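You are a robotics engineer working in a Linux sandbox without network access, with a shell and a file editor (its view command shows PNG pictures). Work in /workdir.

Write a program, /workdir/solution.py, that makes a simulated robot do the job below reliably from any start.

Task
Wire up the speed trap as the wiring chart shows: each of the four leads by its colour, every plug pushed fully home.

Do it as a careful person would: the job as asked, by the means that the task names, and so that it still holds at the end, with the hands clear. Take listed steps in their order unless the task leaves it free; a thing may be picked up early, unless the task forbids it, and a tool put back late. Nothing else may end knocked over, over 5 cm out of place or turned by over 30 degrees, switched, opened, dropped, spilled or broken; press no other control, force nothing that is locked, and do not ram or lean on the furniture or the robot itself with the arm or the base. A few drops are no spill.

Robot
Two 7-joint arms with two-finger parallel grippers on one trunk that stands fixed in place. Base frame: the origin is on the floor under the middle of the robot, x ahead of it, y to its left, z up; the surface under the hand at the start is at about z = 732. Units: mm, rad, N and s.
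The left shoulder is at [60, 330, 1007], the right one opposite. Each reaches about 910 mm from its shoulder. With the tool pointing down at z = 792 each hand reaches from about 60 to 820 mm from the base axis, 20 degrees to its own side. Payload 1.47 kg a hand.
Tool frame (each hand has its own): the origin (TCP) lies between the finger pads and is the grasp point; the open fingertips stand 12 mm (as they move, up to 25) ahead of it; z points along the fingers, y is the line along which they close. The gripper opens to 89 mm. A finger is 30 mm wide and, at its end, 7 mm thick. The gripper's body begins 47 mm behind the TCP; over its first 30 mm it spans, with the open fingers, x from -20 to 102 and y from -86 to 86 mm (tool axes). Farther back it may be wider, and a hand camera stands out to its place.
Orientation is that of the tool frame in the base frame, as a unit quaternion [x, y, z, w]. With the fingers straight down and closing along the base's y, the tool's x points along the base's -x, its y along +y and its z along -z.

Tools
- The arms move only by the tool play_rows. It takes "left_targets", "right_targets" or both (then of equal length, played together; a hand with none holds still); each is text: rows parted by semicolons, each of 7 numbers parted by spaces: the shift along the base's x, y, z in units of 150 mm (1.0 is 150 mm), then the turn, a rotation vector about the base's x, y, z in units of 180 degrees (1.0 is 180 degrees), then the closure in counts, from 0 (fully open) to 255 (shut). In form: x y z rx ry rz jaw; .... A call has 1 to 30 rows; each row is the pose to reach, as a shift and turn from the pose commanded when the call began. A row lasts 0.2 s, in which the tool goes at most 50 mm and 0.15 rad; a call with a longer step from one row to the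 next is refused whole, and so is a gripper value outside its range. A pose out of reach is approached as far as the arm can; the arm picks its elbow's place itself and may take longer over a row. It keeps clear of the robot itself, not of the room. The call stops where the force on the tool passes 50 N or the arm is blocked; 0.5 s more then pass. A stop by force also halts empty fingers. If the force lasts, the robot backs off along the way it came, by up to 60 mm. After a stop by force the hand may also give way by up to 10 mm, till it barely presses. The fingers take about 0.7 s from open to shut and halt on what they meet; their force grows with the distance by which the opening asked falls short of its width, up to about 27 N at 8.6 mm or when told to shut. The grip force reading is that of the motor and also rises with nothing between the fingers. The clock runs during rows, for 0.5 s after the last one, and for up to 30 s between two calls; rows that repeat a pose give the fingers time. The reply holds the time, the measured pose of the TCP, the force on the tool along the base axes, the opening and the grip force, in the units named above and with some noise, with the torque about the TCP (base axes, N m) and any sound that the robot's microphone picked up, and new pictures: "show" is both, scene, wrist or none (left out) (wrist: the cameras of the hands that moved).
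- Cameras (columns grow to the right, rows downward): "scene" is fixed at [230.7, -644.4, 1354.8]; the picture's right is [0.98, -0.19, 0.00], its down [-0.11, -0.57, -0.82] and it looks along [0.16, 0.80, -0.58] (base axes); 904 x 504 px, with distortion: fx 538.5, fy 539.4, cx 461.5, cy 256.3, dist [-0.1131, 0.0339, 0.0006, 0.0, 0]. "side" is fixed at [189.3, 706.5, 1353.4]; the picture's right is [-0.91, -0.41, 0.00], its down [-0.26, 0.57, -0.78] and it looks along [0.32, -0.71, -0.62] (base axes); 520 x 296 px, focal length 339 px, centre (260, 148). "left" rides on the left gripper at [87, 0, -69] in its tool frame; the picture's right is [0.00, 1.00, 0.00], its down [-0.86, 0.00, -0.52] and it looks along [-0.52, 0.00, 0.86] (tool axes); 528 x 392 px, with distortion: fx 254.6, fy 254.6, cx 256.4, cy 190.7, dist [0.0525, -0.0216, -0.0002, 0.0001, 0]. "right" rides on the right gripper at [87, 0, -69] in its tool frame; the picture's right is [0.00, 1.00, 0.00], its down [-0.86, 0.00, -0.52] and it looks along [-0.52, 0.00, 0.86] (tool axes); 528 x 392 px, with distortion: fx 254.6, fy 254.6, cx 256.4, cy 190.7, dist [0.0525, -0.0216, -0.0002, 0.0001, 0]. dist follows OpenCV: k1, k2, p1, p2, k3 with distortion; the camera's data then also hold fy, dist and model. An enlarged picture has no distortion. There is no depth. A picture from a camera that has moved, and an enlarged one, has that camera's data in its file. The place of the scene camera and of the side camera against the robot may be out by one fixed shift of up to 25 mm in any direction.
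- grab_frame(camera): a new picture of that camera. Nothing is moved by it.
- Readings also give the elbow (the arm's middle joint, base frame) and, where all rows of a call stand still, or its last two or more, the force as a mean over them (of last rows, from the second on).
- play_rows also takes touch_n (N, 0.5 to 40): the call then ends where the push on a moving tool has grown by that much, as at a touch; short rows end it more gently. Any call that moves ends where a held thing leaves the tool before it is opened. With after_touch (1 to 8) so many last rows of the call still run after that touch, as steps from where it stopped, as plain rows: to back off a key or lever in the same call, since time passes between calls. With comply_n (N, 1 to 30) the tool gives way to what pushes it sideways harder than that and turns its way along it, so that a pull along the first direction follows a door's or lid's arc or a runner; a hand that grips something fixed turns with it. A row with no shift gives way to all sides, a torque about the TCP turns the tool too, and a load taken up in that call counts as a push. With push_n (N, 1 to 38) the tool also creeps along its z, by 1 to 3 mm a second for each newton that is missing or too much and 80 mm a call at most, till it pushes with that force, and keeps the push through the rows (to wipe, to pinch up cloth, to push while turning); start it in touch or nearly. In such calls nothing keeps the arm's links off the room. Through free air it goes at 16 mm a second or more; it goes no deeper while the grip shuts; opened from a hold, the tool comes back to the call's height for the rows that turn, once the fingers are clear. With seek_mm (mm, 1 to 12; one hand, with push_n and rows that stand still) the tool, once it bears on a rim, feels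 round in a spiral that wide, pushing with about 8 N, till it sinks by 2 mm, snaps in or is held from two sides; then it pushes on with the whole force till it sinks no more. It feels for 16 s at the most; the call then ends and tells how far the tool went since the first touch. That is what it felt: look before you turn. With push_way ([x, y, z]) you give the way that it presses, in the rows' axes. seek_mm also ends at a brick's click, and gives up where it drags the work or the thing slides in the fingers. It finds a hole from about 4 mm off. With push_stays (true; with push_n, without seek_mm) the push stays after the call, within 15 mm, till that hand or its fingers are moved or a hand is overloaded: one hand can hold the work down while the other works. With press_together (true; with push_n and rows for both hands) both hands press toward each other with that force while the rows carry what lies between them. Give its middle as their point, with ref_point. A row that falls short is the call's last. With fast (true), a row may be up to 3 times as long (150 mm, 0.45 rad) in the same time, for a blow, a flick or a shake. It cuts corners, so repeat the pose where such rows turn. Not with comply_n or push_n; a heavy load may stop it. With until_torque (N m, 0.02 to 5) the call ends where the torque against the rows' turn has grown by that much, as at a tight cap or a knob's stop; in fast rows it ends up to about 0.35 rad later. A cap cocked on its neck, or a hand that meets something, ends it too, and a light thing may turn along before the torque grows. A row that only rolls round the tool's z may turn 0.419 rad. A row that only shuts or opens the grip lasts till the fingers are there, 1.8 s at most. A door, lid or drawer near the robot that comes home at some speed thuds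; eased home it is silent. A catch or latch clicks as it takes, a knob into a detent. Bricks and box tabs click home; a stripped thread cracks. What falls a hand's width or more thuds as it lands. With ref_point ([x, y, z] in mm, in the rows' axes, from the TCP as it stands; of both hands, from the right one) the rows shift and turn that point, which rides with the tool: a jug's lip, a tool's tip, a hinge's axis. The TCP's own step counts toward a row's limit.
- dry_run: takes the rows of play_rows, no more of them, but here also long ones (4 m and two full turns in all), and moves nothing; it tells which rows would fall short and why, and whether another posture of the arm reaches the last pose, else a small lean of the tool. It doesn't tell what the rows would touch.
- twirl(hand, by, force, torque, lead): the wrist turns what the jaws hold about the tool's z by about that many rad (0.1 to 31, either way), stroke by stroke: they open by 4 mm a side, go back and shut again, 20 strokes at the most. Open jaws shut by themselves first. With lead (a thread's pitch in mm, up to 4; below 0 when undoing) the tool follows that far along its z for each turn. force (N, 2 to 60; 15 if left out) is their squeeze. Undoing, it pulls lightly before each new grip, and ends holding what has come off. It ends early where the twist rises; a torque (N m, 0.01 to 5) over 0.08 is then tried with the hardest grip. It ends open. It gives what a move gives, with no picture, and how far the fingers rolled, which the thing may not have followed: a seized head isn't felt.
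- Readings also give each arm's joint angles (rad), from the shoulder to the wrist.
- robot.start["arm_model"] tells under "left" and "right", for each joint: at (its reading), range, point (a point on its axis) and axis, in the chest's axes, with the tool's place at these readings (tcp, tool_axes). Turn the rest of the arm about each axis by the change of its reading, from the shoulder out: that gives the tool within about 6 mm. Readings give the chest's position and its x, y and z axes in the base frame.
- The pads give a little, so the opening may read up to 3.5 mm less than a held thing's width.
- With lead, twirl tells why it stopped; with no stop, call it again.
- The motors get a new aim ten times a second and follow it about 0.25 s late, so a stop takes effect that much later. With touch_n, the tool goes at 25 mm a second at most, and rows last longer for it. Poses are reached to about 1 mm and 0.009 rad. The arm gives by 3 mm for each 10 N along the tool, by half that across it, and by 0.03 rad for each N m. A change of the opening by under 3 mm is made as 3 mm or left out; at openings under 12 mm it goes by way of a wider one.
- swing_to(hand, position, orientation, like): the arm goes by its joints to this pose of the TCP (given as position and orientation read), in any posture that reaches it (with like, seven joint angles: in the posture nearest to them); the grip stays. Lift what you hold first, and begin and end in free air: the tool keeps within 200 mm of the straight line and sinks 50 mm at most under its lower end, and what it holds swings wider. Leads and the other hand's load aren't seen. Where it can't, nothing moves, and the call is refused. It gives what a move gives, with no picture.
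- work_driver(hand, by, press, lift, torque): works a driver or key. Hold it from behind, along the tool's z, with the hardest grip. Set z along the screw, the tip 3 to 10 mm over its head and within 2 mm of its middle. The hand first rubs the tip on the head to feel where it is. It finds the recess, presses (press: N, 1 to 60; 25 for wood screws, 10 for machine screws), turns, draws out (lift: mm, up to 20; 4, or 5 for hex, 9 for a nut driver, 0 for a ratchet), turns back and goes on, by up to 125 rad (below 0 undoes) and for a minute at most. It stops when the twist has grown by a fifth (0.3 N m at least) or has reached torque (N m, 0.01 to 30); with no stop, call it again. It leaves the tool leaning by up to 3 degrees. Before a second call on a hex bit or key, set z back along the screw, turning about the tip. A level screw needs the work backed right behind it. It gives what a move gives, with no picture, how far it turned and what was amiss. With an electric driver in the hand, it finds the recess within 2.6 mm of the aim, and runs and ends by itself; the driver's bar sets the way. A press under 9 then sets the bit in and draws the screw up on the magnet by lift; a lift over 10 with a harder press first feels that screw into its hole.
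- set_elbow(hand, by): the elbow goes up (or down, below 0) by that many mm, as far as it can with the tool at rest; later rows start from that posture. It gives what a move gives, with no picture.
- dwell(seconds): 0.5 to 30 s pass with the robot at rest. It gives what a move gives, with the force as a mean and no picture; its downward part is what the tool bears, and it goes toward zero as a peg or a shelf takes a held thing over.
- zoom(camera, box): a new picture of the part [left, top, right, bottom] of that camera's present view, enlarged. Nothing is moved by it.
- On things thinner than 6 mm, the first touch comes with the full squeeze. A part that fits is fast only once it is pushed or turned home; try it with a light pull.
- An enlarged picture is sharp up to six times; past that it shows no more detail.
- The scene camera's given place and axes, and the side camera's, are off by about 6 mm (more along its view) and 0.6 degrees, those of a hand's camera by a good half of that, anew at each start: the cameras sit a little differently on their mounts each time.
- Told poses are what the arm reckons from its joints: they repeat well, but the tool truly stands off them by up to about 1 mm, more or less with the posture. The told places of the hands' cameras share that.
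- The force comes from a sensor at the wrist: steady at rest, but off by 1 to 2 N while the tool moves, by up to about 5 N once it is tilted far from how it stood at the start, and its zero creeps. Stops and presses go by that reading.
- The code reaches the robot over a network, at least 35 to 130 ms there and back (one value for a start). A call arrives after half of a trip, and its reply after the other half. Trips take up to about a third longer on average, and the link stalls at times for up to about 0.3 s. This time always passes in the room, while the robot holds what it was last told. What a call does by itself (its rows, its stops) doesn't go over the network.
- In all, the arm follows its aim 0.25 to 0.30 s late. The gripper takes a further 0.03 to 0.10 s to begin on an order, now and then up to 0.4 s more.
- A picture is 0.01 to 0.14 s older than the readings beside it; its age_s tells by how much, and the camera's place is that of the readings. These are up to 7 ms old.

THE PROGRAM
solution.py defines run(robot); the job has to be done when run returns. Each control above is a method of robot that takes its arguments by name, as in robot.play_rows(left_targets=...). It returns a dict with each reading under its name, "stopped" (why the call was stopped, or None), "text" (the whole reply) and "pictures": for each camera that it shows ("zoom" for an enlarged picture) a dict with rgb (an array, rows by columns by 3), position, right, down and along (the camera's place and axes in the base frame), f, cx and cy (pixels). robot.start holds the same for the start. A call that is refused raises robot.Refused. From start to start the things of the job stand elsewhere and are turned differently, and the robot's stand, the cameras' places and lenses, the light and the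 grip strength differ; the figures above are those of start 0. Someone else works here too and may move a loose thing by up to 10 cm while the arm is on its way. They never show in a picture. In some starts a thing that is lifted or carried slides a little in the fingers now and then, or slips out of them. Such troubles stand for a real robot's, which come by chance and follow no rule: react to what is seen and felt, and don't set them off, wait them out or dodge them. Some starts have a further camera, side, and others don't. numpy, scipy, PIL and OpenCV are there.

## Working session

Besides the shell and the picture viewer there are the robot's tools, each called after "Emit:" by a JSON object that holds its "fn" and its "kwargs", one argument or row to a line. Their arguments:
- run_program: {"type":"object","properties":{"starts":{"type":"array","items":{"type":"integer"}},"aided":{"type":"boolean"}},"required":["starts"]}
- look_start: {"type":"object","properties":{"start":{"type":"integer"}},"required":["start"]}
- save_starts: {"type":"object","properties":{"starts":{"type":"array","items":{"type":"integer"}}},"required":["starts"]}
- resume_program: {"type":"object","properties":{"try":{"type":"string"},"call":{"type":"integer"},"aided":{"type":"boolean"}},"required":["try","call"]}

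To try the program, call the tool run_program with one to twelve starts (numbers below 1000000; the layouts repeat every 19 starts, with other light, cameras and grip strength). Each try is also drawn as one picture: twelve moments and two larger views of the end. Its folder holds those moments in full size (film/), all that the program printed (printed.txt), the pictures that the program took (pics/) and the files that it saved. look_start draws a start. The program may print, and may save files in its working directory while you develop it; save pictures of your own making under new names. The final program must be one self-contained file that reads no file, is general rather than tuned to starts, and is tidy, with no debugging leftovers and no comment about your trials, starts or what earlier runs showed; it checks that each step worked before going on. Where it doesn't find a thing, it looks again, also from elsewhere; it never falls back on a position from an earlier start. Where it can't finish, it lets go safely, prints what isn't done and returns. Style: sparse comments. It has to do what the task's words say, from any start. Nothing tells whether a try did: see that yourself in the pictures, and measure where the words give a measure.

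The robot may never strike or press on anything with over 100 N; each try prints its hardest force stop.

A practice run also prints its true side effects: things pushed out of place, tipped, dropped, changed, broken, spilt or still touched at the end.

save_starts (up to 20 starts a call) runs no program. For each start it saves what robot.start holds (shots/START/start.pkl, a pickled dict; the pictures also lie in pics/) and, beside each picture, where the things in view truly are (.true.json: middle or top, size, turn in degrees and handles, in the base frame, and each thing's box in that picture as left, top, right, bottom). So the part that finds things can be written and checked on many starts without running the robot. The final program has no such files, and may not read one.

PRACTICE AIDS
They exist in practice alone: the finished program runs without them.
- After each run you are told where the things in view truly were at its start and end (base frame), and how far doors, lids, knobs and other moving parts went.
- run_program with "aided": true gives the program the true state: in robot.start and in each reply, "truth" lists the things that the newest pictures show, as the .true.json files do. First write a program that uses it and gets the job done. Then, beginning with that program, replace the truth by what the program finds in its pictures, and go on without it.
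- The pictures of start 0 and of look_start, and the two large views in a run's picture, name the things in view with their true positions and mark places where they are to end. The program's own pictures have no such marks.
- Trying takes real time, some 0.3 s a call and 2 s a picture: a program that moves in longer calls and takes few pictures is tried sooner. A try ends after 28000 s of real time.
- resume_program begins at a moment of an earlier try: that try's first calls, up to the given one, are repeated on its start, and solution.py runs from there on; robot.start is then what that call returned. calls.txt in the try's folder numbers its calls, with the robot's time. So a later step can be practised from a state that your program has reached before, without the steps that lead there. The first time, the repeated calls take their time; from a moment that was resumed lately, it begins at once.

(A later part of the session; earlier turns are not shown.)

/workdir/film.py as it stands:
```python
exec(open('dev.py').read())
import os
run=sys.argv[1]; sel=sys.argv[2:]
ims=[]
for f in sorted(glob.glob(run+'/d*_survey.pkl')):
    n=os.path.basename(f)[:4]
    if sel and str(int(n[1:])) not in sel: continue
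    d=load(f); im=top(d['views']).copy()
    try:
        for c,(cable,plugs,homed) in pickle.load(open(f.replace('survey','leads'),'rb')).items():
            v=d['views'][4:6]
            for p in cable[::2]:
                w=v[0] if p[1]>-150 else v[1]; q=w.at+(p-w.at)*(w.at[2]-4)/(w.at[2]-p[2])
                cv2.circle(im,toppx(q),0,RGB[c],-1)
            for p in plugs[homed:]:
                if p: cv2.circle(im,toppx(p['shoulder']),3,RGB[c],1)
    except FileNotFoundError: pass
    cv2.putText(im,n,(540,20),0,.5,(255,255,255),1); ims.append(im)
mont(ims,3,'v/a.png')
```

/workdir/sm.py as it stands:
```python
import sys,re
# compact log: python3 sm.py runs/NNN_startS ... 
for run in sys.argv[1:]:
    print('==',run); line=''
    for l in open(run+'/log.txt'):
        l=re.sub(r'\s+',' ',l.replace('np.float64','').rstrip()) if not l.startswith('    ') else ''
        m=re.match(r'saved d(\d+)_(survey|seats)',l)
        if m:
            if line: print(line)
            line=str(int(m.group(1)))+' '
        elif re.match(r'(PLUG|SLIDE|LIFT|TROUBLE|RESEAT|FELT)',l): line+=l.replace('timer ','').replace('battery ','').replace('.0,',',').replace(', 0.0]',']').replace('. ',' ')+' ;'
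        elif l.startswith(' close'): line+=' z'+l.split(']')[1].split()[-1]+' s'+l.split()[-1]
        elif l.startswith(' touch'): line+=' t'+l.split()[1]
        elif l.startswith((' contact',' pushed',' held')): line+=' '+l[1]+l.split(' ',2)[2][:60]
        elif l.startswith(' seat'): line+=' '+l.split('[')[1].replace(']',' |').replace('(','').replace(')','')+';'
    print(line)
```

```bash
cd /workdir && grep -h "stopped" runs/015_start{16,2,5,7,15}/log.txt | grep -v "as much as was asked" | cut -c1-420 | head -20; echo; grep -h -A1 -B3 "didn't go home" runs/015_start17/log.txt | cut -c1-400 | head -5; echo; awk '/PLUG trap GATE B/{c++} c==1' runs/015_start17/log.txt | cut -c1-520 | head -40
```

```text
    r [ -32.5 -320.5   54.3] off [ 7.6 -0.1  2.2] 0.05 w 12.0 23.9 F [-7.56001466 -0.03712653  0.22      ] j7 -2.981 stopped in row 10 (right hand): it sank and bears again, or is held from two sides; the commanded pose is now  t 830.9 ['the right tool went since the first touch: [5.7, -0.4, 2.3]']
    l [-33.9  -0.4  54.8] off [ 8.3 -0.1  2.1] 0.062 w 12.0 23.7 F [-7.16984407 -0.24461408  1.1       ] j7 -2.231 stopped in row 10 (left hand): it sank and bears again, or is held from two sides; the commanded pose is now t t 887.5 ['the left tool went since the first touch: [5.9, 0.6, 1.7]']
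    l [-170.6  -36.3  200. ] off [ 14.4   6.6 -36.8] 0.034 w 0.0 18.9 F [ 1.50070758 -1.09903447  1.8       ] j7 -2.707 stopped in row 4 (left hand): the force on the tool passed its limit at 55 N (the readings are from after the  t 955.1 ['heard: pop']
    l [-34.6 -42.5  54.8] off [7.9 0.  0.6] 0.049 w 12.4 23.8 F [-7.15918767 -1.26460743  1.13      ] j7 -2.194 stopped in row 10 (left hand): it sank and bears again, or is held from two sides; the commanded pose is now t t 1056.7 ['the left tool went since the first touch: [5.5, -0.1, 0.1]']
    l [-29.2 158.   55.3] off [5.3 0.5 1.5] 0.061 w 12.0 28.4 F [-8.17153733 -0.69208213  1.03      ] j7 -2.374 stopped in row 10 (left hand): it sank and bears again, or is held from two sides; the commanded pose is now t t 129.7 ['the left tool went since the first touch: [4.3, 0.6, 1.5]']
    l [-32.2 -84.4  54.9] off [ 5.8 -0.7  0.9] 0.039 w 12.0 28.0 F [-8.24022141 -0.09193007  0.39      ] j7 -1.981 stopped in row 10 (left hand): it sank and bears again, or is held from two sides; the commanded pose is now t t 520.0 ['the left tool went since the first touch: [3.6, -0.7, 0.8]']
    l [-15.1 -85.7 200. ] off [  0.3   2.  -93.1] 0.004 w 20.0 0.0 F [-0.50043738 -0.19890306  0.6       ] j7 -2.035 stopped in row 3 (left hand): the force on the tool passed its limit at 50 N (the readings are from after the  t 527.5 
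    r [ -37.3 -240.2   55.6] off [ 7.4 -0.1  2.2] 0.021 w 12.5 28.2 F [-6.98199041 -0.70043556  2.39      ] j7 -3.056 stopped in row 10 (right hand): it sank and bears again, or is held from two sides; the commanded pose is now  t 671.0 ['the right tool went since the first touch: [7.3, -0.3, 2.1]']
    l [-32.8 157.3  54.8] off [ 5.7 -0.6  2.1] 0.071 w 12.0 26.7 F [-8.18014117  0.17346607  0.56      ] j7 -2.901 stopped in row 10 (left hand): it sank and bears again, or is held from two sides; the commanded pose is now t t 154.6 ['the left tool went since the first touch: [3.8, -0.6, 1.8]']
    r [-14.1  81.5 200. ] off [  -0.3   -1.9 -106.1] 0.013 w 20.7 0.0 F [-0.19964852  0.20035086 -0.7       ] j7 -2.201 stopped in row 3 (right hand): the force on the tool passed its limit at 50 N (the readings are from after the t 369.9 
    l [-32.1 -84.7  54.3] off [ 5.2 -0.5  1.5] 0.045 w 12.3 26.9 F [-7.98939838 -0.75638187 -0.07      ] j7 -2.089 stopped in row 10 (left hand): it sank and bears again, or is held from two sides; the commanded pose is now t t 415.4 ['the left tool went since the first touch: [3.5, -0.4, 1.3]']
    r [ -31.3 -164.2   55.1] off [10.7 -0.9 -0.2] 0.058 w 12.0 26.7 F [-7.41025195 -0.13698897 -0.57      ] j7 -2.758 stopped in row 10 (right hand): it sank and bears again, or is held from two sides; the commanded pose is now  t 474.6 ['the right tool went since the first touch: [8.4, -0.7, -0.4]', 'heard: snap']
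    r [ -35.7 -320.1   54.5] off [5.4 1.  4.8] 0.021 w 12.0 26.7 F [-7.04025252 -0.13763863 -0.09      ] j7 -3.011 stopped in row 10 (right hand): it sank and bears again, or is held from two sides; the commanded pose is now  t 520.2 ['the right tool went since the first touch: [5.1, 1.0, 4.5]']
    l [-35.8 -42.2  55.1] off [9.3 0.3 1.2] 0.05 w 12.3 26.9 F [-8.22973378 -0.33657371  1.28      ] j7 -2.395 stopped in row 10 (left hand): it sank and bears again, or is held from two sides; the commanded pose is now t t 784.8 ['the left tool went since the first touch: [6.3, 0.5, 1.8]']
    r [-14.4  80.3 200. ] off [  -0.3   -2.2 -100.8] 0.004 w 20.2 0.1 F [ 0.09846672 -0.50030421  0.5       ] j7 -2.231 stopped in row 2 (right hand): the force on the tool passed its limit at 50 N (the readings are from after the t 204.1 
    l [-31.2 -84.9  54.8] off [ 4.  -0.5  0.7] 0.027 w 12.2 23.7 F [-7.710157    0.36671393  0.4       ] j7 -1.939 stopped in row 10 (left hand): it sank and bears again, or is held from two sides; the commanded pose is now t t 289.2 ['the left tool went since the first touch: [3.3, -0.6, 0.6]']
    r [ -35.4 -319.9   55. ] off [ 8.8  0.1 -1.7] 0.036 w 11.9 23.9 F [-6.05021682 -0.06145265  0.06      ] j7 -2.538 stopped in row 10 (right hand): it sank and bears again, or is held from two sides; the commanded pose is now  t 400.6 ['the right tool went since the first touch: [8.6, -0.3, -1.8]']
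    r [ -32.2 -319.4   54.9] off [11.8 -0.3  1.1] 0.047 w 11.9 23.8 F [-7.18202022 -0.64798573  0.51      ] j7 -2.531 stopped in row 10 (right hand): it sank and bears again, or is held from two sides; the commanded pose is now  t 473.4 ['the right tool went since the first touch: [10.3, -0.1, 0.9]', 'heard: snap']
    l [-33.9 -43.1  54.7] off [8.2 0.  1.4] 0.052 w 12.2 24.6 F [-7.73008028  0.18670542  0.31      ] j7 -2.124 stopped in row 10 (left hand): it sank and bears again, or is held from two sides; the commanded pose is now t t 621.9 ['the left tool went since the first touch: [6.3, 0.1, 1.2]']
    l [-33.3  -1.   54.9] off [6.7 0.7 0.9] 0.032 w 12.2 24.1 F [-7.35035308  0.82686732  0.83      ] j7 -2.058 stopped in row 10 (left hand): it sank and bears again, or is held from two sides; the commanded pose is now t t 676.0 ['the left tool went since the first touch: [5.4, 0.5, 0.8]']

    r [ -83.7 -348.3   25.6] off [ 1.   0.1 -0.3] 0.0 w 20.0 0.0 F [-0.19017106  0.27988385 -0.35      ] j7 -1.222  t 538.1 
    r [ -82.7 -348.2   50.3] off [-0.   0.4  0.9] 0.003 w 20.0 0.1 F [-0.30006105  0.09981667 -0.2       ] j7 -1.183  t 539.3 
    r [ -82.7 -347.8  200. ] off [-1.1 -0.4 -0.5] 0.003 w 20.0 0.1 F [-0.30030546  0.49981659 -0.7       ] j7 -1.115  t 540.9 
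TROUBLE the plug didn't go home
    l [-194.5    7.7  288.1] off [1.6 0.3 0. ] 0.008 w 88.8 0.0 F [ 0.22155874 -0.45925127  1.23      ] j7 -2.328  t 545.3 

PLUG trap GATE B right
    r [-156.4 -334.8  165. ] off [-0.6 -0.3  0.7] 0.004 w 20.5 0.1 F [-0.10018329  0.29993884 -0.3       ] j7 -1.019  t 492.9 
    r [ -82.8 -349.5   85. ] off [ 1.1 -0.5 -0.3] 0.006 w 20.5 0.2 F [ 0.49971883  0.46030543 -0.64      ] j7 -1.143  t 494.5 
saved d022_close
  close [-0.6  0.7 -0.2] [ -85.4 -358.6    6.4] [-0.19 -0.98 -0.04] 0.95
    r [ -83.4 -348.8   39.9] off [-0.3 -0.2  0.2] 0.004 w 20.5 0.0 F [-0.30018326  0.29981663 -0.3       ] j7 -1.21  t 496.3 
    r [ -83.4 -348.8   22. ] off [-0.1  0.5  3.1] 0.004 w 20.5 0.1 F [-0.20024438  0.39987772 -0.2       ] j7 -1.218 stopped in row 10 (right hand): the force on the tool changed by as much as was asked; the commanded pose now  t 499.0 
  touch 0.1 [-0.1  0.5 -0.8]
    r [ -83.5 -348.3   25.6] off [ 0.  -0.1 -0.5] 0.0 w 20.5 0.0 F [-0.20018327  0.29987774 -0.1       ] j7 -1.216  t 499.8 
    r [ -83.5 -348.4   25.1] off [0. 0. 0.] 0.0 w 12.0 27.6 F [-0.28006716  0.10982889 -0.34      ] j7 -1.216  t 501.4 
    r [ -83.5 -348.4   85. ] off [-0.4  0.2  0.4] 0.0 w 12.0 27.5 F [-0.1002444   0.39993882 -0.5       ] j7 -1.138  t 502.6 
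    r [ -58.1 -320.1   85. ] off [ 0.7  0.1 -0.4] 0.007 w 12.0 28.0 F [-0.1002444   0.39993882 -0.6       ] j7 -2.859  t 506.8 
    r [ -43.1 -320.1   55.5] off [-0.4 -0.3  0.7] 0.008 w 12.0 28.2 F [-0.21039714  0.64987156 -0.78      ] j7 -2.96  t 508.6 
saved d023_held
    r [ -22.1 -320.1   55.5] off [-12.4   0.4  -0.4] 0.009 w 12.0 28.1 F [-0.40073317  1.19975536 -0.9       ] j7 -2.981 stopped in row 8 (right hand): the force on the tool changed by as much as was asked; the commanded pose now l t 510.9 
  contact [-11.4   0.4  -0.4]
    r [ -34.4 -319.3   55.1] off [8.3 0.7 0.2] 0.076 w 12.4 27.6 F [-7.73009021  0.14527663  0.48      ] j7 -2.878 stopped in row 10 (right hand): it sank and bears again, or is held from two sides; the commanded pose is now  t 520.9 ['the right tool went since the first touch: [5.5, 0.6, 0.0]']
  pushed [-3.1  1.4 -0.2] 0.08 
    r [ -26.7 -319.7   54.7] off [ 1.2  0.3 -1.3] 0.022 w 12.0 28.1 F [-18.27137143   2.23883586   7.46      ] j7 -2.997  t 523.5 
  pushed [-2.4  0.6 -2.1] 0.02 
    r [ -25.8 -319.3   52.9] off [ 5.3  0.1 -1.7] 0.01 w 12.0 28.3 F [-23.76130319   2.12548127   7.63      ] j7 -3.004  t 526.2 
  pushed [ 2.5  0.8 -4.3] 0.01 
    r [ -43.1 -319.2   51.2] off [12.5 -0.5  2.1] 0.032 w 12.0 28.0 F [-1.2003053   0.49926666 -2.        ] j7 -2.964  t 528.0 
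    r [ -30.5 -319.7   85. ] off [ 0.9 -0.1  1.3] 0.003 w 12.0 27.7 F [-0.20012217  0.19987775 -0.7       ] j7 -2.913  t 529.1 
    r [ -83.5 -348.4   85. ] off [-0.4  0.2 -0.2] 0.004 w 12.0 28.1 F [-0.30030546  0.49981659 -0.9       ] j7 -1.143  t 533.3 
    r [ -83.5 -348.4   50.1] off [-0.2 -0.7 -0.9] 0.003 w 12.0 27.9 F [-0.30012215  0.19981665 -0.7       ] j7 -1.176  t 534.3 
    r [ -83.5 -348.4   25.1] off [-0.2  0.1  0.5] 0.007 w 12.0 27.7 F [-2.99999944e-01 -1.83312252e-04 -5.00000000e-01] j7 -1.222  t 536.7 
    r [ -83.7 -348.3   25.6] off [ 1.   0.1 -0.3] 0.0 w 20.0 0.0 F [-0.19017106  0.27988385 -0.35      ] j7 -1.222  t 538.1 
    r [ -82.7 -348.2   50.3] off [-0.   0.4  0.9] 0.003 w 20.0 0.1 F [-0.30006105  0.09981667 -0.2       ] j7 -1.183  t 539.3 
    r [ -82.7 -347.8  200. ] off [-1.1 -0.4 -0.5] 0.003 w 20.0 0.1 F [-0.30030546  0.49981659 -0.7       ] j7 -1.115  t 540.9 
TROUBLE the plug didn't go home
    l [-194.5    7.7  288.1] off [1.6 0.3 0. ] 0.008 w 88.8 0.0 F [ 0.22155874 -0.45925127  1.23      ] j7 -2.328  t 545.3 
    r [-194.5 -307.7  288.1] off [ 0.7  0.4 -0.5] 0.009 w 88.8 0.2 F [-0.16021994  0.35990217 -0.48      ] j7 -2.393  t 545.3 
    l [-82.8  67.7 259.5] off [-1.1 -1.2  0.1] 0.007 w 88.8 0.1 F [ 0.34084587 -0.24884552  1.6       ] j7 -2.901  t 548.0 
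    r [ -82.8 -367.7  259.5] off [-0.5  0.1  0.4] 0.006 w 88.8 0.0 F [ 0.35977385  0.37021991 -1.13      ] j7 -2.869  t 548.0 
    l [-17.  -13.7 242.6] off [ 0.5 -0.   0.2] 0.004 w 88.8 0.1 F [-0.03888064 -0.33013375  1.63      ] j7 -2.677  t 550.0 
    r [ -17.  -286.3  242.6] off [ 0.6 -0.1  0.4] 0.006 w 88.8 0.0 F [ 0.14993276  0.11009164 -1.06      ] j7 -3.04  t 550.0 
saved d024_survey
   black 4.0 276 ('HOME', 0.71) ('HOME', 0.59)
   red 4.0 270 ('HOME', 0.79) ('HOME', 0.93)
```

```bash
cd /workdir && python3 sm.py runs/015_start{18,1,5,6,7,13,15} | cut -c1-260
```

```text
== runs/015_start18
1 FELT left [-180 30 25.] 0.4 732.0 ;FELT right [-190 -190 25.] 0.3 732.4 ;
2 PLUG OUT left ; z5.3 s1.05 t-0.1 c[-7.5 -0.2 -0.6] p[-1.5 0.1 2. ] 0.06 p[ 2. -0.1 -0.6] 0.02 snap
5 SLIDE POWER left 13 0 [-82 3 28.] [[0, 75]] ; t-0.4
6 LIFT POWER right 16 14.0 [-85 5 26.] [[-19, 72]] ; t0.2 h2.8 0
7 PLUG POWER right ; z6.5 s1.16 t0.3 c[-9.3 0.2 -0.6] p[-2.8 -1.8 0.1] 0.05 p[ 1.3 -0.1 0.7] 0.01 snap
10 PLUG COIL left ; z5.1 s1.0 t0.1 c[-8.5 -0.5 -0.3] p[-3.2 -0.7 1.3] 0.05 p[ 1.9 -0.8 -0.9] 0.02 snap
13 SLIDE trap COIL left 26 0 [ -53 -248 28.] [[-29, -50]] ; t-0.6
14 PLUG trap COIL right ; z6. s1.0 t0.4 c[-8.1 0.2 -0.3] p[-2.6 -0.1 -0.2] 0.05 p[ 1.6 0.3 -0.5] 0.01 snap
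17 PLUG trap GATE A right ; z5.4 s0.98 t0.3 c[-10.7 -0.1 -0.3] p[2.3 0.6 1. ] 0.05 snap
20 PLUG trap GATE B right ; z6.3 s0.96 t0.3 c[-11.5 0.1 -0.3] p[-2.3 1.2 0.6] 0.05 p[1.6 0.2 0.4] 0.01 snap
23 SLIDE STOP left 6 0 [-64 34 28.] [[-41, -11]] ; t-0.4
24 PLUG STOP left ; z5.4 s1.0 t0.1 c[-10.8 -0.6 -0.7] p[-2.4 -0. 0.2] 0.03 p[ 1.3 -0.4 -0.5] 0.01 snap
27 SLIDE START right 10 0 [-238 71 28.] [[72, -19]] ; t-0.1
28 PLUG START left ; z5.8 s1.0 t0.1 c[-12.3 0. -0.4] p[-2.8 0.3 0.9] 0.05 p[ 1.3 -0.7 -0.7] 0.02 snap -0.5, 0.3 | 2.0; -0.3, 0.2 | 2.0; -0.5, 0.2 | 2.0; -0.1, 0.4 | 2.0; 0.1, -0.0 | 2.0; -0.2, -0.2 | 2.0; 0.4, -0.7 | 2.0; 0.2, 0.0 | 2.0;
== runs/015_start1
1 FELT left [-220 30 25.] -0.9 732.0 ;FELT right [-220 -190 25.] -0.1 731.4 ;
2 PLUG OUT left ; z7.4 s1.17 t0.1 c[-7.9 -0.8 -1.1] p[-1.2 -0.8 1. ] 0.07 p[ 2.4 -1.2 -0.5] 0.02 snap
5 LIFT POWER left 31 20.0 [-117 -98 26.] [[-50, 29]] ; t3.6 h12.5 0
6 PLUG POWER right ; z6.7 s1.08 t-0.3 c[-10.6 -0.2 -0.6] p[-4.8 -0.2 -0.8] 0.04 p[-0.3 -0.2 -0.8] 0.01 snap
9 SLIDE COIL left 8 0 [-129 -113 28.] [[-42, 0]] ; t-0.4
10 SLIDE COIL left 3 0 [-156 -68 28.] [[-14, -4]] ; t-0.3
11 PLUG COIL left ; z5.9 s1.0 t0.2 c[-8.5 -1.1 -1.1] p[-3.6 -1.4 -1.2] 0.02 p[ 1.1 -1.3 -1.2] 0.02 snap
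14 PLUG trap COIL right ; z6.2 s1.0 t-0.0 c[-9.6 -0.7 -0.5] p[-3.4 -1. 1.1] 0.06 p[ 0.9 -0.7 -1.1] 0.02 snap
17 PLUG trap GATE A right ; z6.1 s1.0 t-0.2 c[-12. -0.6 -1.3] p[-1.3 0.5 -0.5] 0.04 snap
20 PLUG trap GATE B right ; z5.8 s0.91 t-0.1 c[-13.1 -0.1 -0.9] p[-3.9 -1.3 0.7] 0.06 p[ 0.2 -0.7 -1.1] 0.02 snap
23 SLIDE STOP left 4 0 [-54 5 28.] [[-27, -7]] ; t-0.4
24 PLUG STOP left ; z7.1 s1.0 t0.2 c[-12.1 -0.7 -0.6] p[-3.8 -0.5 -0.2] 0.04 p[ 0.7 -1.1 -1.1] 0.02 snap
27 SLIDE START left 8 0 [-132 74 28.] [[-0, -58]] ; t-0.3
28 PLUG START left ; z6.2 s0.99 t0.2 c[-10.6 -1.1 -0.4] p[-3.4 -1. -0.1] 0.04 p[ 1.2 -1.3 -1.1] 0.02 snap -0.5, 0.7 | 2.0; -0.4, 0.2 | 2.0; -0.3, 0.3 | 2.0; -0.1, 0.0 | 2.0; 0.9, 1.2 | 2.0; -0.6, 0.8 | 2.0; -0.7, 0.7 | 2.0; -0.6, 0.8 | 2.0;
== runs/015_start5
1 FELT left [-120 110 25.] 2.3 731.5 ;FELT right [-150 -310 25.] 1.0 732.3 ;
2 SLIDE OUT left 6 0 [-46 107 28.] [[-41, -11]] ; t-0.1
3 PLUG OUT left ; z6.7 s1.09 t0.4 c[-9.8 -0.3 -0.5] p[-4.1 -1. 1.6] 0.07 p[-0. -0.7 -0.7] 0.02 snap
6 SLIDE POWER left 19 0 [-105 -49 28.] [[14, 24]] ; t-0.2
7 SLIDE POWER left 32 0 [-102 51 28.] [[27, 7]] ; t-0.2
8 LIFT POWER left 38 20.0 [-85 -68 26.] [[0, 120, -0.0]] ; t0.3 h12.0 0
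9 LIFT POWER right 12 20.0 [-91 45 26.] [[0, 42]] ; t0.0 h12.3 0
10 PLUG POWER right ; z4.9 s1.23 t-0.1 c[-5.3 0.9 -0. ] p[-0.6 1. -0.8] 0.04 p[ 4.1 0.5 -0.9] 0.02 snap
13 PLUG COIL left ; z5.8 s1.0 t0.9 c[-9.1 -0.7 -0.8] p[-4. -1.4 0.6] 0.04 p[ 1.1 -1.2 -0.9] 0.02 snap
16 PLUG trap COIL right ; z4.7 s1.0 t0.3 c[-8.2 0.8 -0. ] p[ 2.3 -0.1 -0.4] 0.06 snap
19 PLUG trap GATE B right ; z4.4 s0.97 t0.4 c[-12.6 -0.3 -1. ] p[-7.2 0.8 3.8] 0.02 p[1.5 0.4 1. ] 0.02 snap
22 SLIDE trap GATE A left 6 0 [-196 -363 28.] [[41, 11]] ; t-0.5
23 PLUG trap GATE A right ; z4.8 s0.99 t0.3 c[-12.1 -0. 0.2] p[-2.4 1.6 1.1] 0.05 p[ 2.4 1.1 -0. ] 0.0 snap
26 PLUG STOP left ; z4.5 s1.0 t3.4TROUBLE something lies under the fingers ;
28 PLUG START left ; z4.5 s1.0 t0.6 c[-12.6 -0.4 -0.5] p[-2.7 0.4 0.8] 0.05 p[ 1.1 -0.6 0. ] 0.01 snap
31 SLIDE STOP left 6 0 [-156 29 28.] [[4, -14]] ; t0.1
32 PLUG STOP left ; z4.6 s1.0 t0.7 c[-12.7 -0.1 -0.1] p[-3.5 0. 1. ] 0.05 p[ 0.8 -0.9 -0.7] 0.02 snap -0.4, -0.0 | 2.0; -0.6, 0.2 | 2.0; -0.6, 0.3 | 2.0; -0.3, 0.0 | 2.0; 0.0, 0.0 | 2.0; -0.2, -0.2 | 2.0; -0.4, -0.3 | 2.0; -0.1, -0.3 | 2.0;
== runs/015_start6
1 FELT left [-80 130 25.] 0.6 732.1 ;FELT right [-80 130 25.] -2.7 732.6 ;
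2 PLUG OUT left ; z8. s1.04 t0.2 c[-8. 0.2 -0.3] p[-3.2 -0.2 -0.7] 0.02 p[ 1.6 0.3 -0.9] 0.02 snap
5 PLUG POWER right ; z6.4 s0.97 t-0.3 c[-9.5 -2. -1.6] p[-4.3 -2.3 0.5] 0.05 p[-0. -1.7 -1.5] 0.02 snap
8 LIFT COIL left 21 14.0 [-153 -126 26.] [[58, 0]] ; t0.1 h2.6 0
9 SLIDE COIL left 4 0 [-75 -83 28.] [[-20, -20]] ; t-0.2
10 PLUG COIL left ; z5.7 s0.97 t0.2 c[-7.4 0.2 -0.4] p[-2.2 1. 1.4] 0.07 p[ 1.6 -0. -0.9] 0.02 snap
13 PLUG trap COIL right ; z5.4 s0.93 t-0.1 c[-8.2 -1.1 -1. ] p[-3.4 -1.8 -0.2] 0.04 p[ 1.5 -1.1 -1.1] 0.02 snap
16 PLUG trap GATE B right ; z6.4 s1.0 t-0.2 c[-13.2 -0.2 -0.6] p[-4.7 -1.1 -0.6] 0.02 p[ 1. -1.7 -2. ] 0.02 snap
19 SLIDE trap GATE A left 6 0 [-231 -263 28.] [[41, 11]] ; t-0.2
20 PLUG trap GATE A right ; z6.5 s1.0 t-0.2 c[-14. 0.3 0. ] p[0.9 0.3 0.3] 0.07 snap
23 PLUG STOP left ; z6.2 s1.0 t0.0 c[-11.1 0. -0.7] p[-4.5 0.6 -0.1] 0.03 p[ 0. -0.1 -0.8] 0.02 snap
26 PLUG START left ; z6.5 s1.0 t0.2 c[-10.6 0. -0.2] p[-3.4 0.7 0.5] 0.05 p[ 0.8 0. -0.2] 0.01 snap -0.4, 0.3 | 2.0; -0.5, 0.3 | 2.0; -0.3, 0.1 | 2.0; 0.1, 0.0 | 2.0; 0.2, 0.7 | 2.0; -0.4, 0.7 | 2.0; -0.1, 0.3 | 2.0; 0.1, 0.4 | 2.0;
== runs/015_start7
1 FELT left [-80 80 25.] 0.4 732.0 ;FELT right [-130 -270 25.] -1.4 734.0 ;
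2 PLUG OUT left ; z7.6 s1.24 t0.3 c[-9.4 -0.6 -0.4] p[-3. -0.8 -2.1] 0.03 p[ 0.8 -0.8 -2.2] 0.01 snap
5 PLUG POWER right ; z7.7 s1.15 t0.3 c[-8.9 -0.3 0.2] p[-2.6 0.3 2.8] 0.07 p[2.3 0. 2.5] 0.02 snap
8 SLIDE COIL left 2 0 [-129 -75 28.] [[15, 0]] ; t-0.1
9 PLUG COIL left ; z6. s1.0 t0.1 c[-8.1 -0.9 -0.6] p[-4.1 -1.5 0.1] 0.03 p[ 0.6 -1.5 -0.4] 0.02 snap
12 PLUG trap COIL right ; z5.4 s0.99 t0.2 c[-8.9 0. 0.3] p[-2.4 0.5 3. ] 0.04 p[-2.4 0.2 2.6] 0.02 p[4.1 0.1 1. ] 0.01 snap
15 PLUG trap GATE B right ; z4. s0.86 t-0.1 c[-12.2 0.1 -0.5] p[-3.5 0.2 -2.3] 0.04 p[-3.4 0.3 -3.7] 0.02 p[-2.3 0.6 -4.8] 0.01TROUBLE the plug didn't go home ;
18 PLUG trap GATE B right ; z2.8 s0.9 t-0.3 c[-9. 0.5 -0.6] p[2.7 0.3 0.4] 0.05 snap
21 SLIDE trap GATE A left 8 0 [-240 -231 28.] [[58, 0]] ; t-0.4
22 PLUG trap GATE A right ; z4.6 s0.99 t-0.0 c[-10.2 0.6 -0.4] p[-2. 1.5 0.9] 0.04 p[ 3. 0.6 -0. ] 0.01 snap
25 PLUG STOP left ; z6. s1.0 t0.2 c[-10.8 -0.9 -0.7] p[-2.7 -1. 0.6] 0.05 p[ 0.9 -1. -0.9] 0.02 snap
28 PLUG START left ; z5.8 s0.99 t0.3 c[-10.1 -0.9 -0.4] p[-3.5 -0.3 0.4] 0.03 p[ 1.4 -1.4 -0.6] 0.02 snap -0.1, 0.2 | 2.0; -0.2, 0.3 | 2.0; -0.1, 0.5 | 2.0; -0.1, 0.3 | 2.0; 0.0, -0.5 | 2.0; -0.0, 0.0 | 2.0; 0.4, -0.4 | 2.0; 0.5, -0.6 | 2.0;
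== runs/015_start13
1 FELT left [-190 30 25.] 0.4 732.1 ;FELT right [-190 -190 25.] -0.0 732.2 ;
2 PLUG OUT left ; z6. s0.93 t0.1 c[-9.1 0.9 -0.3] p[-3.9 0.6 0.6] 0.03 p[ 0.9 1.2 -0.2] 0.02 snap
5 PLUG POWER right ; z9. s1.17 t3.1 c[-9.5 0.1 0.8] p[-2.2 -1.2 3.5] 0.09 p[0.6 0.3 1.6] 0.03 snap
8 SLIDE trap COIL left 26 0 [ -51 -159 28.] [[-65, 7], [-41, 11]] ; t0.1
9 PLUG trap COIL right ; z6.5 s1.0 t0.3 c[-8.3 0.1 -0.5] p[-2.9 -0.5 2.1] 0.06 p[ 0.5 -0. 0.1] 0.02 snap
12 SLIDE COIL left 2 0 [-133 41 28.] [[-0, -15]] ; t-0.1
13 PLUG COIL left ; z6.1 s1.0 t0.3 c[-8.2 0.5 -0.7] p[-1.9 2.8 2.3] 0.11 p[ 0.9 0.7 -0.2] 0.02 snap
16 PLUG trap GATE B right ; z7.1 s0.92 t0.3 c[-13.5 -0.4 -0.1] p[-5.6 1.2 1.2] 0.07 p[-1.1 -0.3 0.5] 0.01 snap
19 SLIDE trap GATE A left 7 0 [-236 -243 28.] [[42, 0]] ; t0.1
20 PLUG trap GATE A right ; z6.5 s1.0 t0.3 c[-10.8 -0.2 -0.6] p[-2.5 0.1 1.7] 0.05 p[ 1.4 -0.2 -0.2] 0.02 snap
23 PLUG STOP left ; z6.5 s1.0 t0.2 c[-12.2 1. -0.9] p[-3.6 2.3 0.9] 0.06 p[ 0.2 0.9 -0.6] 0.02 snap
26 PLUG START left ; z7.3 s1.0 t0.2 c[-13. 0.9 -0.6] p[-4.8 2.7 0.8] 0.06 p[-0.7 1. -0.5] 0.02 snap -1.0, -1.1 | 2.0; -0.8, -0.9 | 2.0; 0.0, -0.8 | 2.0; 0.0, -0.5 | 2.0; -0.2, 0.0 | 2.0; -0.5, -0.2 | 2.0; -0.0, -0.2 | 2.0; -0.1, 0.0 | 2.0;
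== runs/015_start15
1 FELT left [-140 70 25.] -0.5 731.4 ;FELT right [-180 -240 25.] 0.4 732.7 ;
2 PLUG OUT left ; z6.2 s0.93 t0.2 c[-7.4 -0.6 0.2] p[-2.3 -0.6 0.5] 0.05 p[ 2.6 -0.9 -0.8] 0.02 snap
5 PLUG POWER right ; z7.7 s0.97 t0.0 c[-8.2 0.4 -1.1] p[-2.2 1.6 0.9] 0.07 p[ 2.2 0.8 -0.2] 0.02 snap
8 SLIDE COIL left 6 0 [-42 -85 28.] [[-41, -11]] ; t-0.3
9 PLUG COIL left ; z6.3 s1.0 t0.4 c[-6.9 -0.8 -0.2] p[-1.7 -0.6 1.2] 0.06 p[ 2.4 -0.9 -0.5] 0.02 snap
12 PLUG trap COIL right ; z6.2 s0.99 t-0.1 c[-9.2 0.1 -0.3] p[-2.1 -0.4 2.9] 0.08 p[ 1.5 0.7 -0. ] 0.02 snap
15 PLUG trap GATE B right ; z5.7 s0.85 t0.3 c[-12.1 -0.3 -0. ] p[-3.6 0.9 0.1] 0.02 p[ 1.6 0.8 -1. ] 0.02 snap
18 SLIDE trap GATE A left 8 0 [-224 -295 28.] [[56, 15]] ; t-0.3
19 PLUG trap GATE A right ; z6.3 s1.0 t-0.1 c[-11.9 0.2 -0.8] p[ 0.8 1.8 -0.2] 0.04 snap
22 PLUG STOP left ; z7.2 s1.0 t0.1 c[-11.2 -0.4 -0.8] p[-3.3 -0.6 -0.3] 0.02 p[ 1.7 -0.9 -0.9] 0.02 snap
25 PLUG START left ; z6.9 s1.0 t0.3 c[-15. -0.1 -1.3] p[-7.7 -0.8 -1.7] 0.02 p[-7.7 -1. -3.1] 0.01 p[-5.4 -1. -5. ] 0.01TROUBLE the plug didn't go home ;
28 PLUG START right ; z35.3 s1.0 t29.2TROUBLE the plug isn't between the fingers ;
30 SLIDE START left 10 0 [-65 -0 28.] [[-42, 0]] ; t2.1
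31 PLUG START left ; z6.5 s1.0 t0.3 c[-11.6 -0.5 -0.5] p[-3.5 0.4 -0.2] 0.07 p[ 0.2 -0.8 -0.8] 0.01 snap 0.1, 0.5 | 2.0; 0.1, 0.2 | 2.0; -0.1, 0.3 | 2.0; 0.1, 0.5 | 2.0; 0.6, 1.0 | 2.0; 0.3, 0.8 | 2.0; -0.1, 0.5 | 2.0; -0.2, 0.8 | 2.0;
```

```bash
cd /workdir && grep -h -B7 -A2 "passed its limit" runs/015_start5/log.txt runs/015_start7/log.txt | cut -c1-200; echo; grep -h -B7 -A3 "passed its limit" runs/015_start16/log.txt | cut -c1-200; python3 film.py runs/015_start16 33 36 37 38 42 45
```

```text
  contact [-5.3  0.9 -0. ]
    r [-28.4  84.8  55.2] off [ 4.8  0.2 -0.7] 0.043 w 12.3 26.9 F [-7.50968993  0.18318613 -1.25      ] j7 -2.201  t 362.9 ['the right tool went since the first touch: [3.5, 0.2, -0.6]']
  pushed [-0.6  1.  -0.8] 0.04 
    r [-23.9  84.7  54.2] off [ 4.9 -0.2  0.2] 0.018 w 12.3 26.9 F [-16.8839163    3.47965088  -3.93      ] j7 -2.208  t 365.6 ['heard: snap']
  pushed [ 4.1  0.5 -0.9] 0.02 snap
    r [-19.   84.6  54.4] off [-0.1  0.   0. ] 0.003 w 20.7 0.0 F [-0.26975377  0.14047386 -0.79      ] j7 -2.208  t 367.4 
    r [-20.1  84.6  84.4] off [ 6.  -3.1 -1.2] 0.025 w 20.7 0.0 F [-12.49945398   0.32194759  -4.3       ] j7 -2.199  t 368.9 
    r [-14.1  81.5 200. ] off [  -0.3   -1.9 -106.1] 0.013 w 20.7 0.0 F [-0.19964852  0.20035086 -0.7       ] j7 -2.201 stopped in row 3 (right hand): the force on the tool passed its limit at 50 N (t
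    l [-194.5    7.7  288.1] off [-0.  -0.4 -0.8] 0.005 w 88.7 0.1 F [-0.71945661 -0.68057489  0.68      ] j7 -2.334  t 373.1 
    r [-194.5 -307.7  288.1] off [-0.4 -0.4 -0.8] 0.008 w 88.7 0.0 F [-0.47117569 -0.66917372 -0.66      ] j7 -2.587  t 373.1 
--
  contact [-8.9 -0.3  0.2]
    r [-31.9  84.1  56.1] off [6.3 0.5 2.6] 0.073 w 11.9 23.6 F [-7.35232599 -0.7474641   0.17      ] j7 -2.211  t 197.3 ['the right tool went since the first touch: [4.3, 0.7, 2.4]']
  pushed [-2.6  0.3  2.8] 0.07 
    r [-26.   83.8  58.1] off [5.4 0.5 0.2] 0.016 w 11.9 23.5 F [-17.0535127    2.14228959  -1.88      ] j7 -2.217  t 199.9 ['heard: snap']
  pushed [2.3 0.  2.5] 0.02 snap
    r [-20.7  84.3  58.4] off [-0.1  0.  -0.1] 0.002 w 20.2 0.1 F [ 0.10926374 -0.24033609  0.18      ] j7 -2.215  t 201.7 
    r [-21.8  84.3  88.3] off [ 7.4 -4.  -0.9] 0.018 w 20.5 0.6 F [-8.59934647  0.22636336 -5.        ] j7 -2.222  t 203.1 
    r [-14.4  80.3 200. ] off [  -0.3   -2.2 -100.8] 0.004 w 20.2 0.1 F [ 0.09846672 -0.50030421  0.5       ] j7 -2.231 stopped in row 2 (right hand): the force on the tool passed its limit at 50 N (t
    l [-194.5    7.7  288.1] off [-0.3 -0.6 -0.1] 0.003 w 88.9 0.1 F [ 0.47990193  0.23020456 -0.15      ] j7 -2.257  t 207.3 
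    r [-194.5 -307.7  288.1] off [-0.7 -0.1 -0.3] 0.008 w 88.9 0.1 F [-0.17278891 -0.90947457  0.38      ] j7 -2.95  t 207.3 
--
  contact [-10.1  -0.9  -0.4]
    l [-33.3  -1.   54.9] off [6.7 0.7 0.9] 0.032 w 12.2 24.1 F [-7.35035308  0.82686732  0.83      ] j7 -2.058 stopped in row 10 (left hand): it sank and bears again, or is held from two sides; the c
  pushed [-3.5 -0.3  0.4] 0.03 
    l [-27.1  -0.6  55.2] off [ 5.4 -0.9 -0.4] 0.016 w 12.2 23.9 F [-16.66252588   5.92289889   6.25      ] j7 -2.04  t 678.6 ['heard: snap']
  pushed [ 1.4 -1.4 -0.6] 0.02 snap
    l [-21.6  -1.4  54.8] off [-0.   0.1  0. ] 0.002 w 20.2 0.0 F [-0.1504475   1.04993597 -0.07      ] j7 -2.04  t 680.4 
    l [-22.6  -1.3  84.8] off [ 7.   0.1 -1.3] 0.018 w 20.2 0.1 F [-6.40046824  1.09727219 -1.6       ] j7 -2.068  t 681.8 
    l [-15.6  -1.2 200. ] off [  -0.     2.5 -101.3] 0.022 w 20.2 0.0 F [-0.10029833  0.69995732 -0.3       ] j7 -2.098 stopped in row 3 (left hand): the force on the tool passed its limit at 50 N (th
    l [-200.8  466.5  288. ] off [-0.5 -0.9 -0.3] 0.009 w 20.2 0.1 F [0.29944591 1.30012774 0.        ] j7 -2.962  t 685.9 
    l [ 45. 121. 185.] off [0.3 1.  0.7] 0.008 w 88.9 0.2 F [ 0.51973571  0.62022157 -0.19      ] j7 -2.688  t 689.1 

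SLIDE timer STOP left 13 0 [-146.  -67.   28.] [[-30.0, 30.0, 0.0]]
    l [-145.5  -67.2  165. ] off [ 0.  -0.6 -0.1] 0.006 w 0.0 18.8 F [0.49987119 0.20032172 0.        ] j7 -2.704  t 945.2 
    l [-145.5  -67.2   50. ] off [ 0.2 -0.   0.2] 0.004 w 0.0 19.8 F [ 0.8003216  -0.49948507  0.2       ] j7 -2.656  t 946.8 
    l [-145.5  -67.2   22. ] off [0.7 0.6 5.8] 0.009 w 0.0 19.8 F [0.39993556 0.10025739 0.9       ] j7 -2.656 stopped in row 12 (left hand): the force on the tool changed by as much as was asked; the
  touch -0.2
    l [-175.2  -37.5   27.8] off [ 6.4  0.6 -0.1] 0.017 w 0.0 19.4 F [ 9.60012672 -0.19382204  4.3       ] j7 -2.62  t 952.4 
    l [-168.8  -37.    52.7] off [-1.8  0.7 -3. ] 0.004 w 0.0 19.5 F [ 8.40012697 -0.19459428 -0.4       ] j7 -2.634  t 953.6 
    l [-170.6  -36.3  200. ] off [ 14.4   6.6 -36.8] 0.034 w 0.0 18.9 F [ 1.50070758 -1.09903447  1.8       ] j7 -2.707 stopped in row 4 (left hand): the force on the tool passed its limit at 55 N (th
    l [-194.5    7.7  288.1] off [-0.  -0.3 -0.5] 0.008 w 88.8 0.0 F [5.69999882e-01 3.66813705e-04 3.90000000e-01] j7 -2.264  t 956.9 
    r [-194.5 -307.7  288.1] off [-0.1  0.   0.1] 0.005 w 88.8 0.1 F [ 0.49008738  0.22981374 -0.16      ] j7 -2.894  t 956.9 
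    l [-82.8  67.7 259.5] off [ 0.1  0.2 -0.1] 0.005 w 88.8 0.0 F [ 0.92023792 -0.36940787  0.06      ] j7 -2.794  t 958.9 
```

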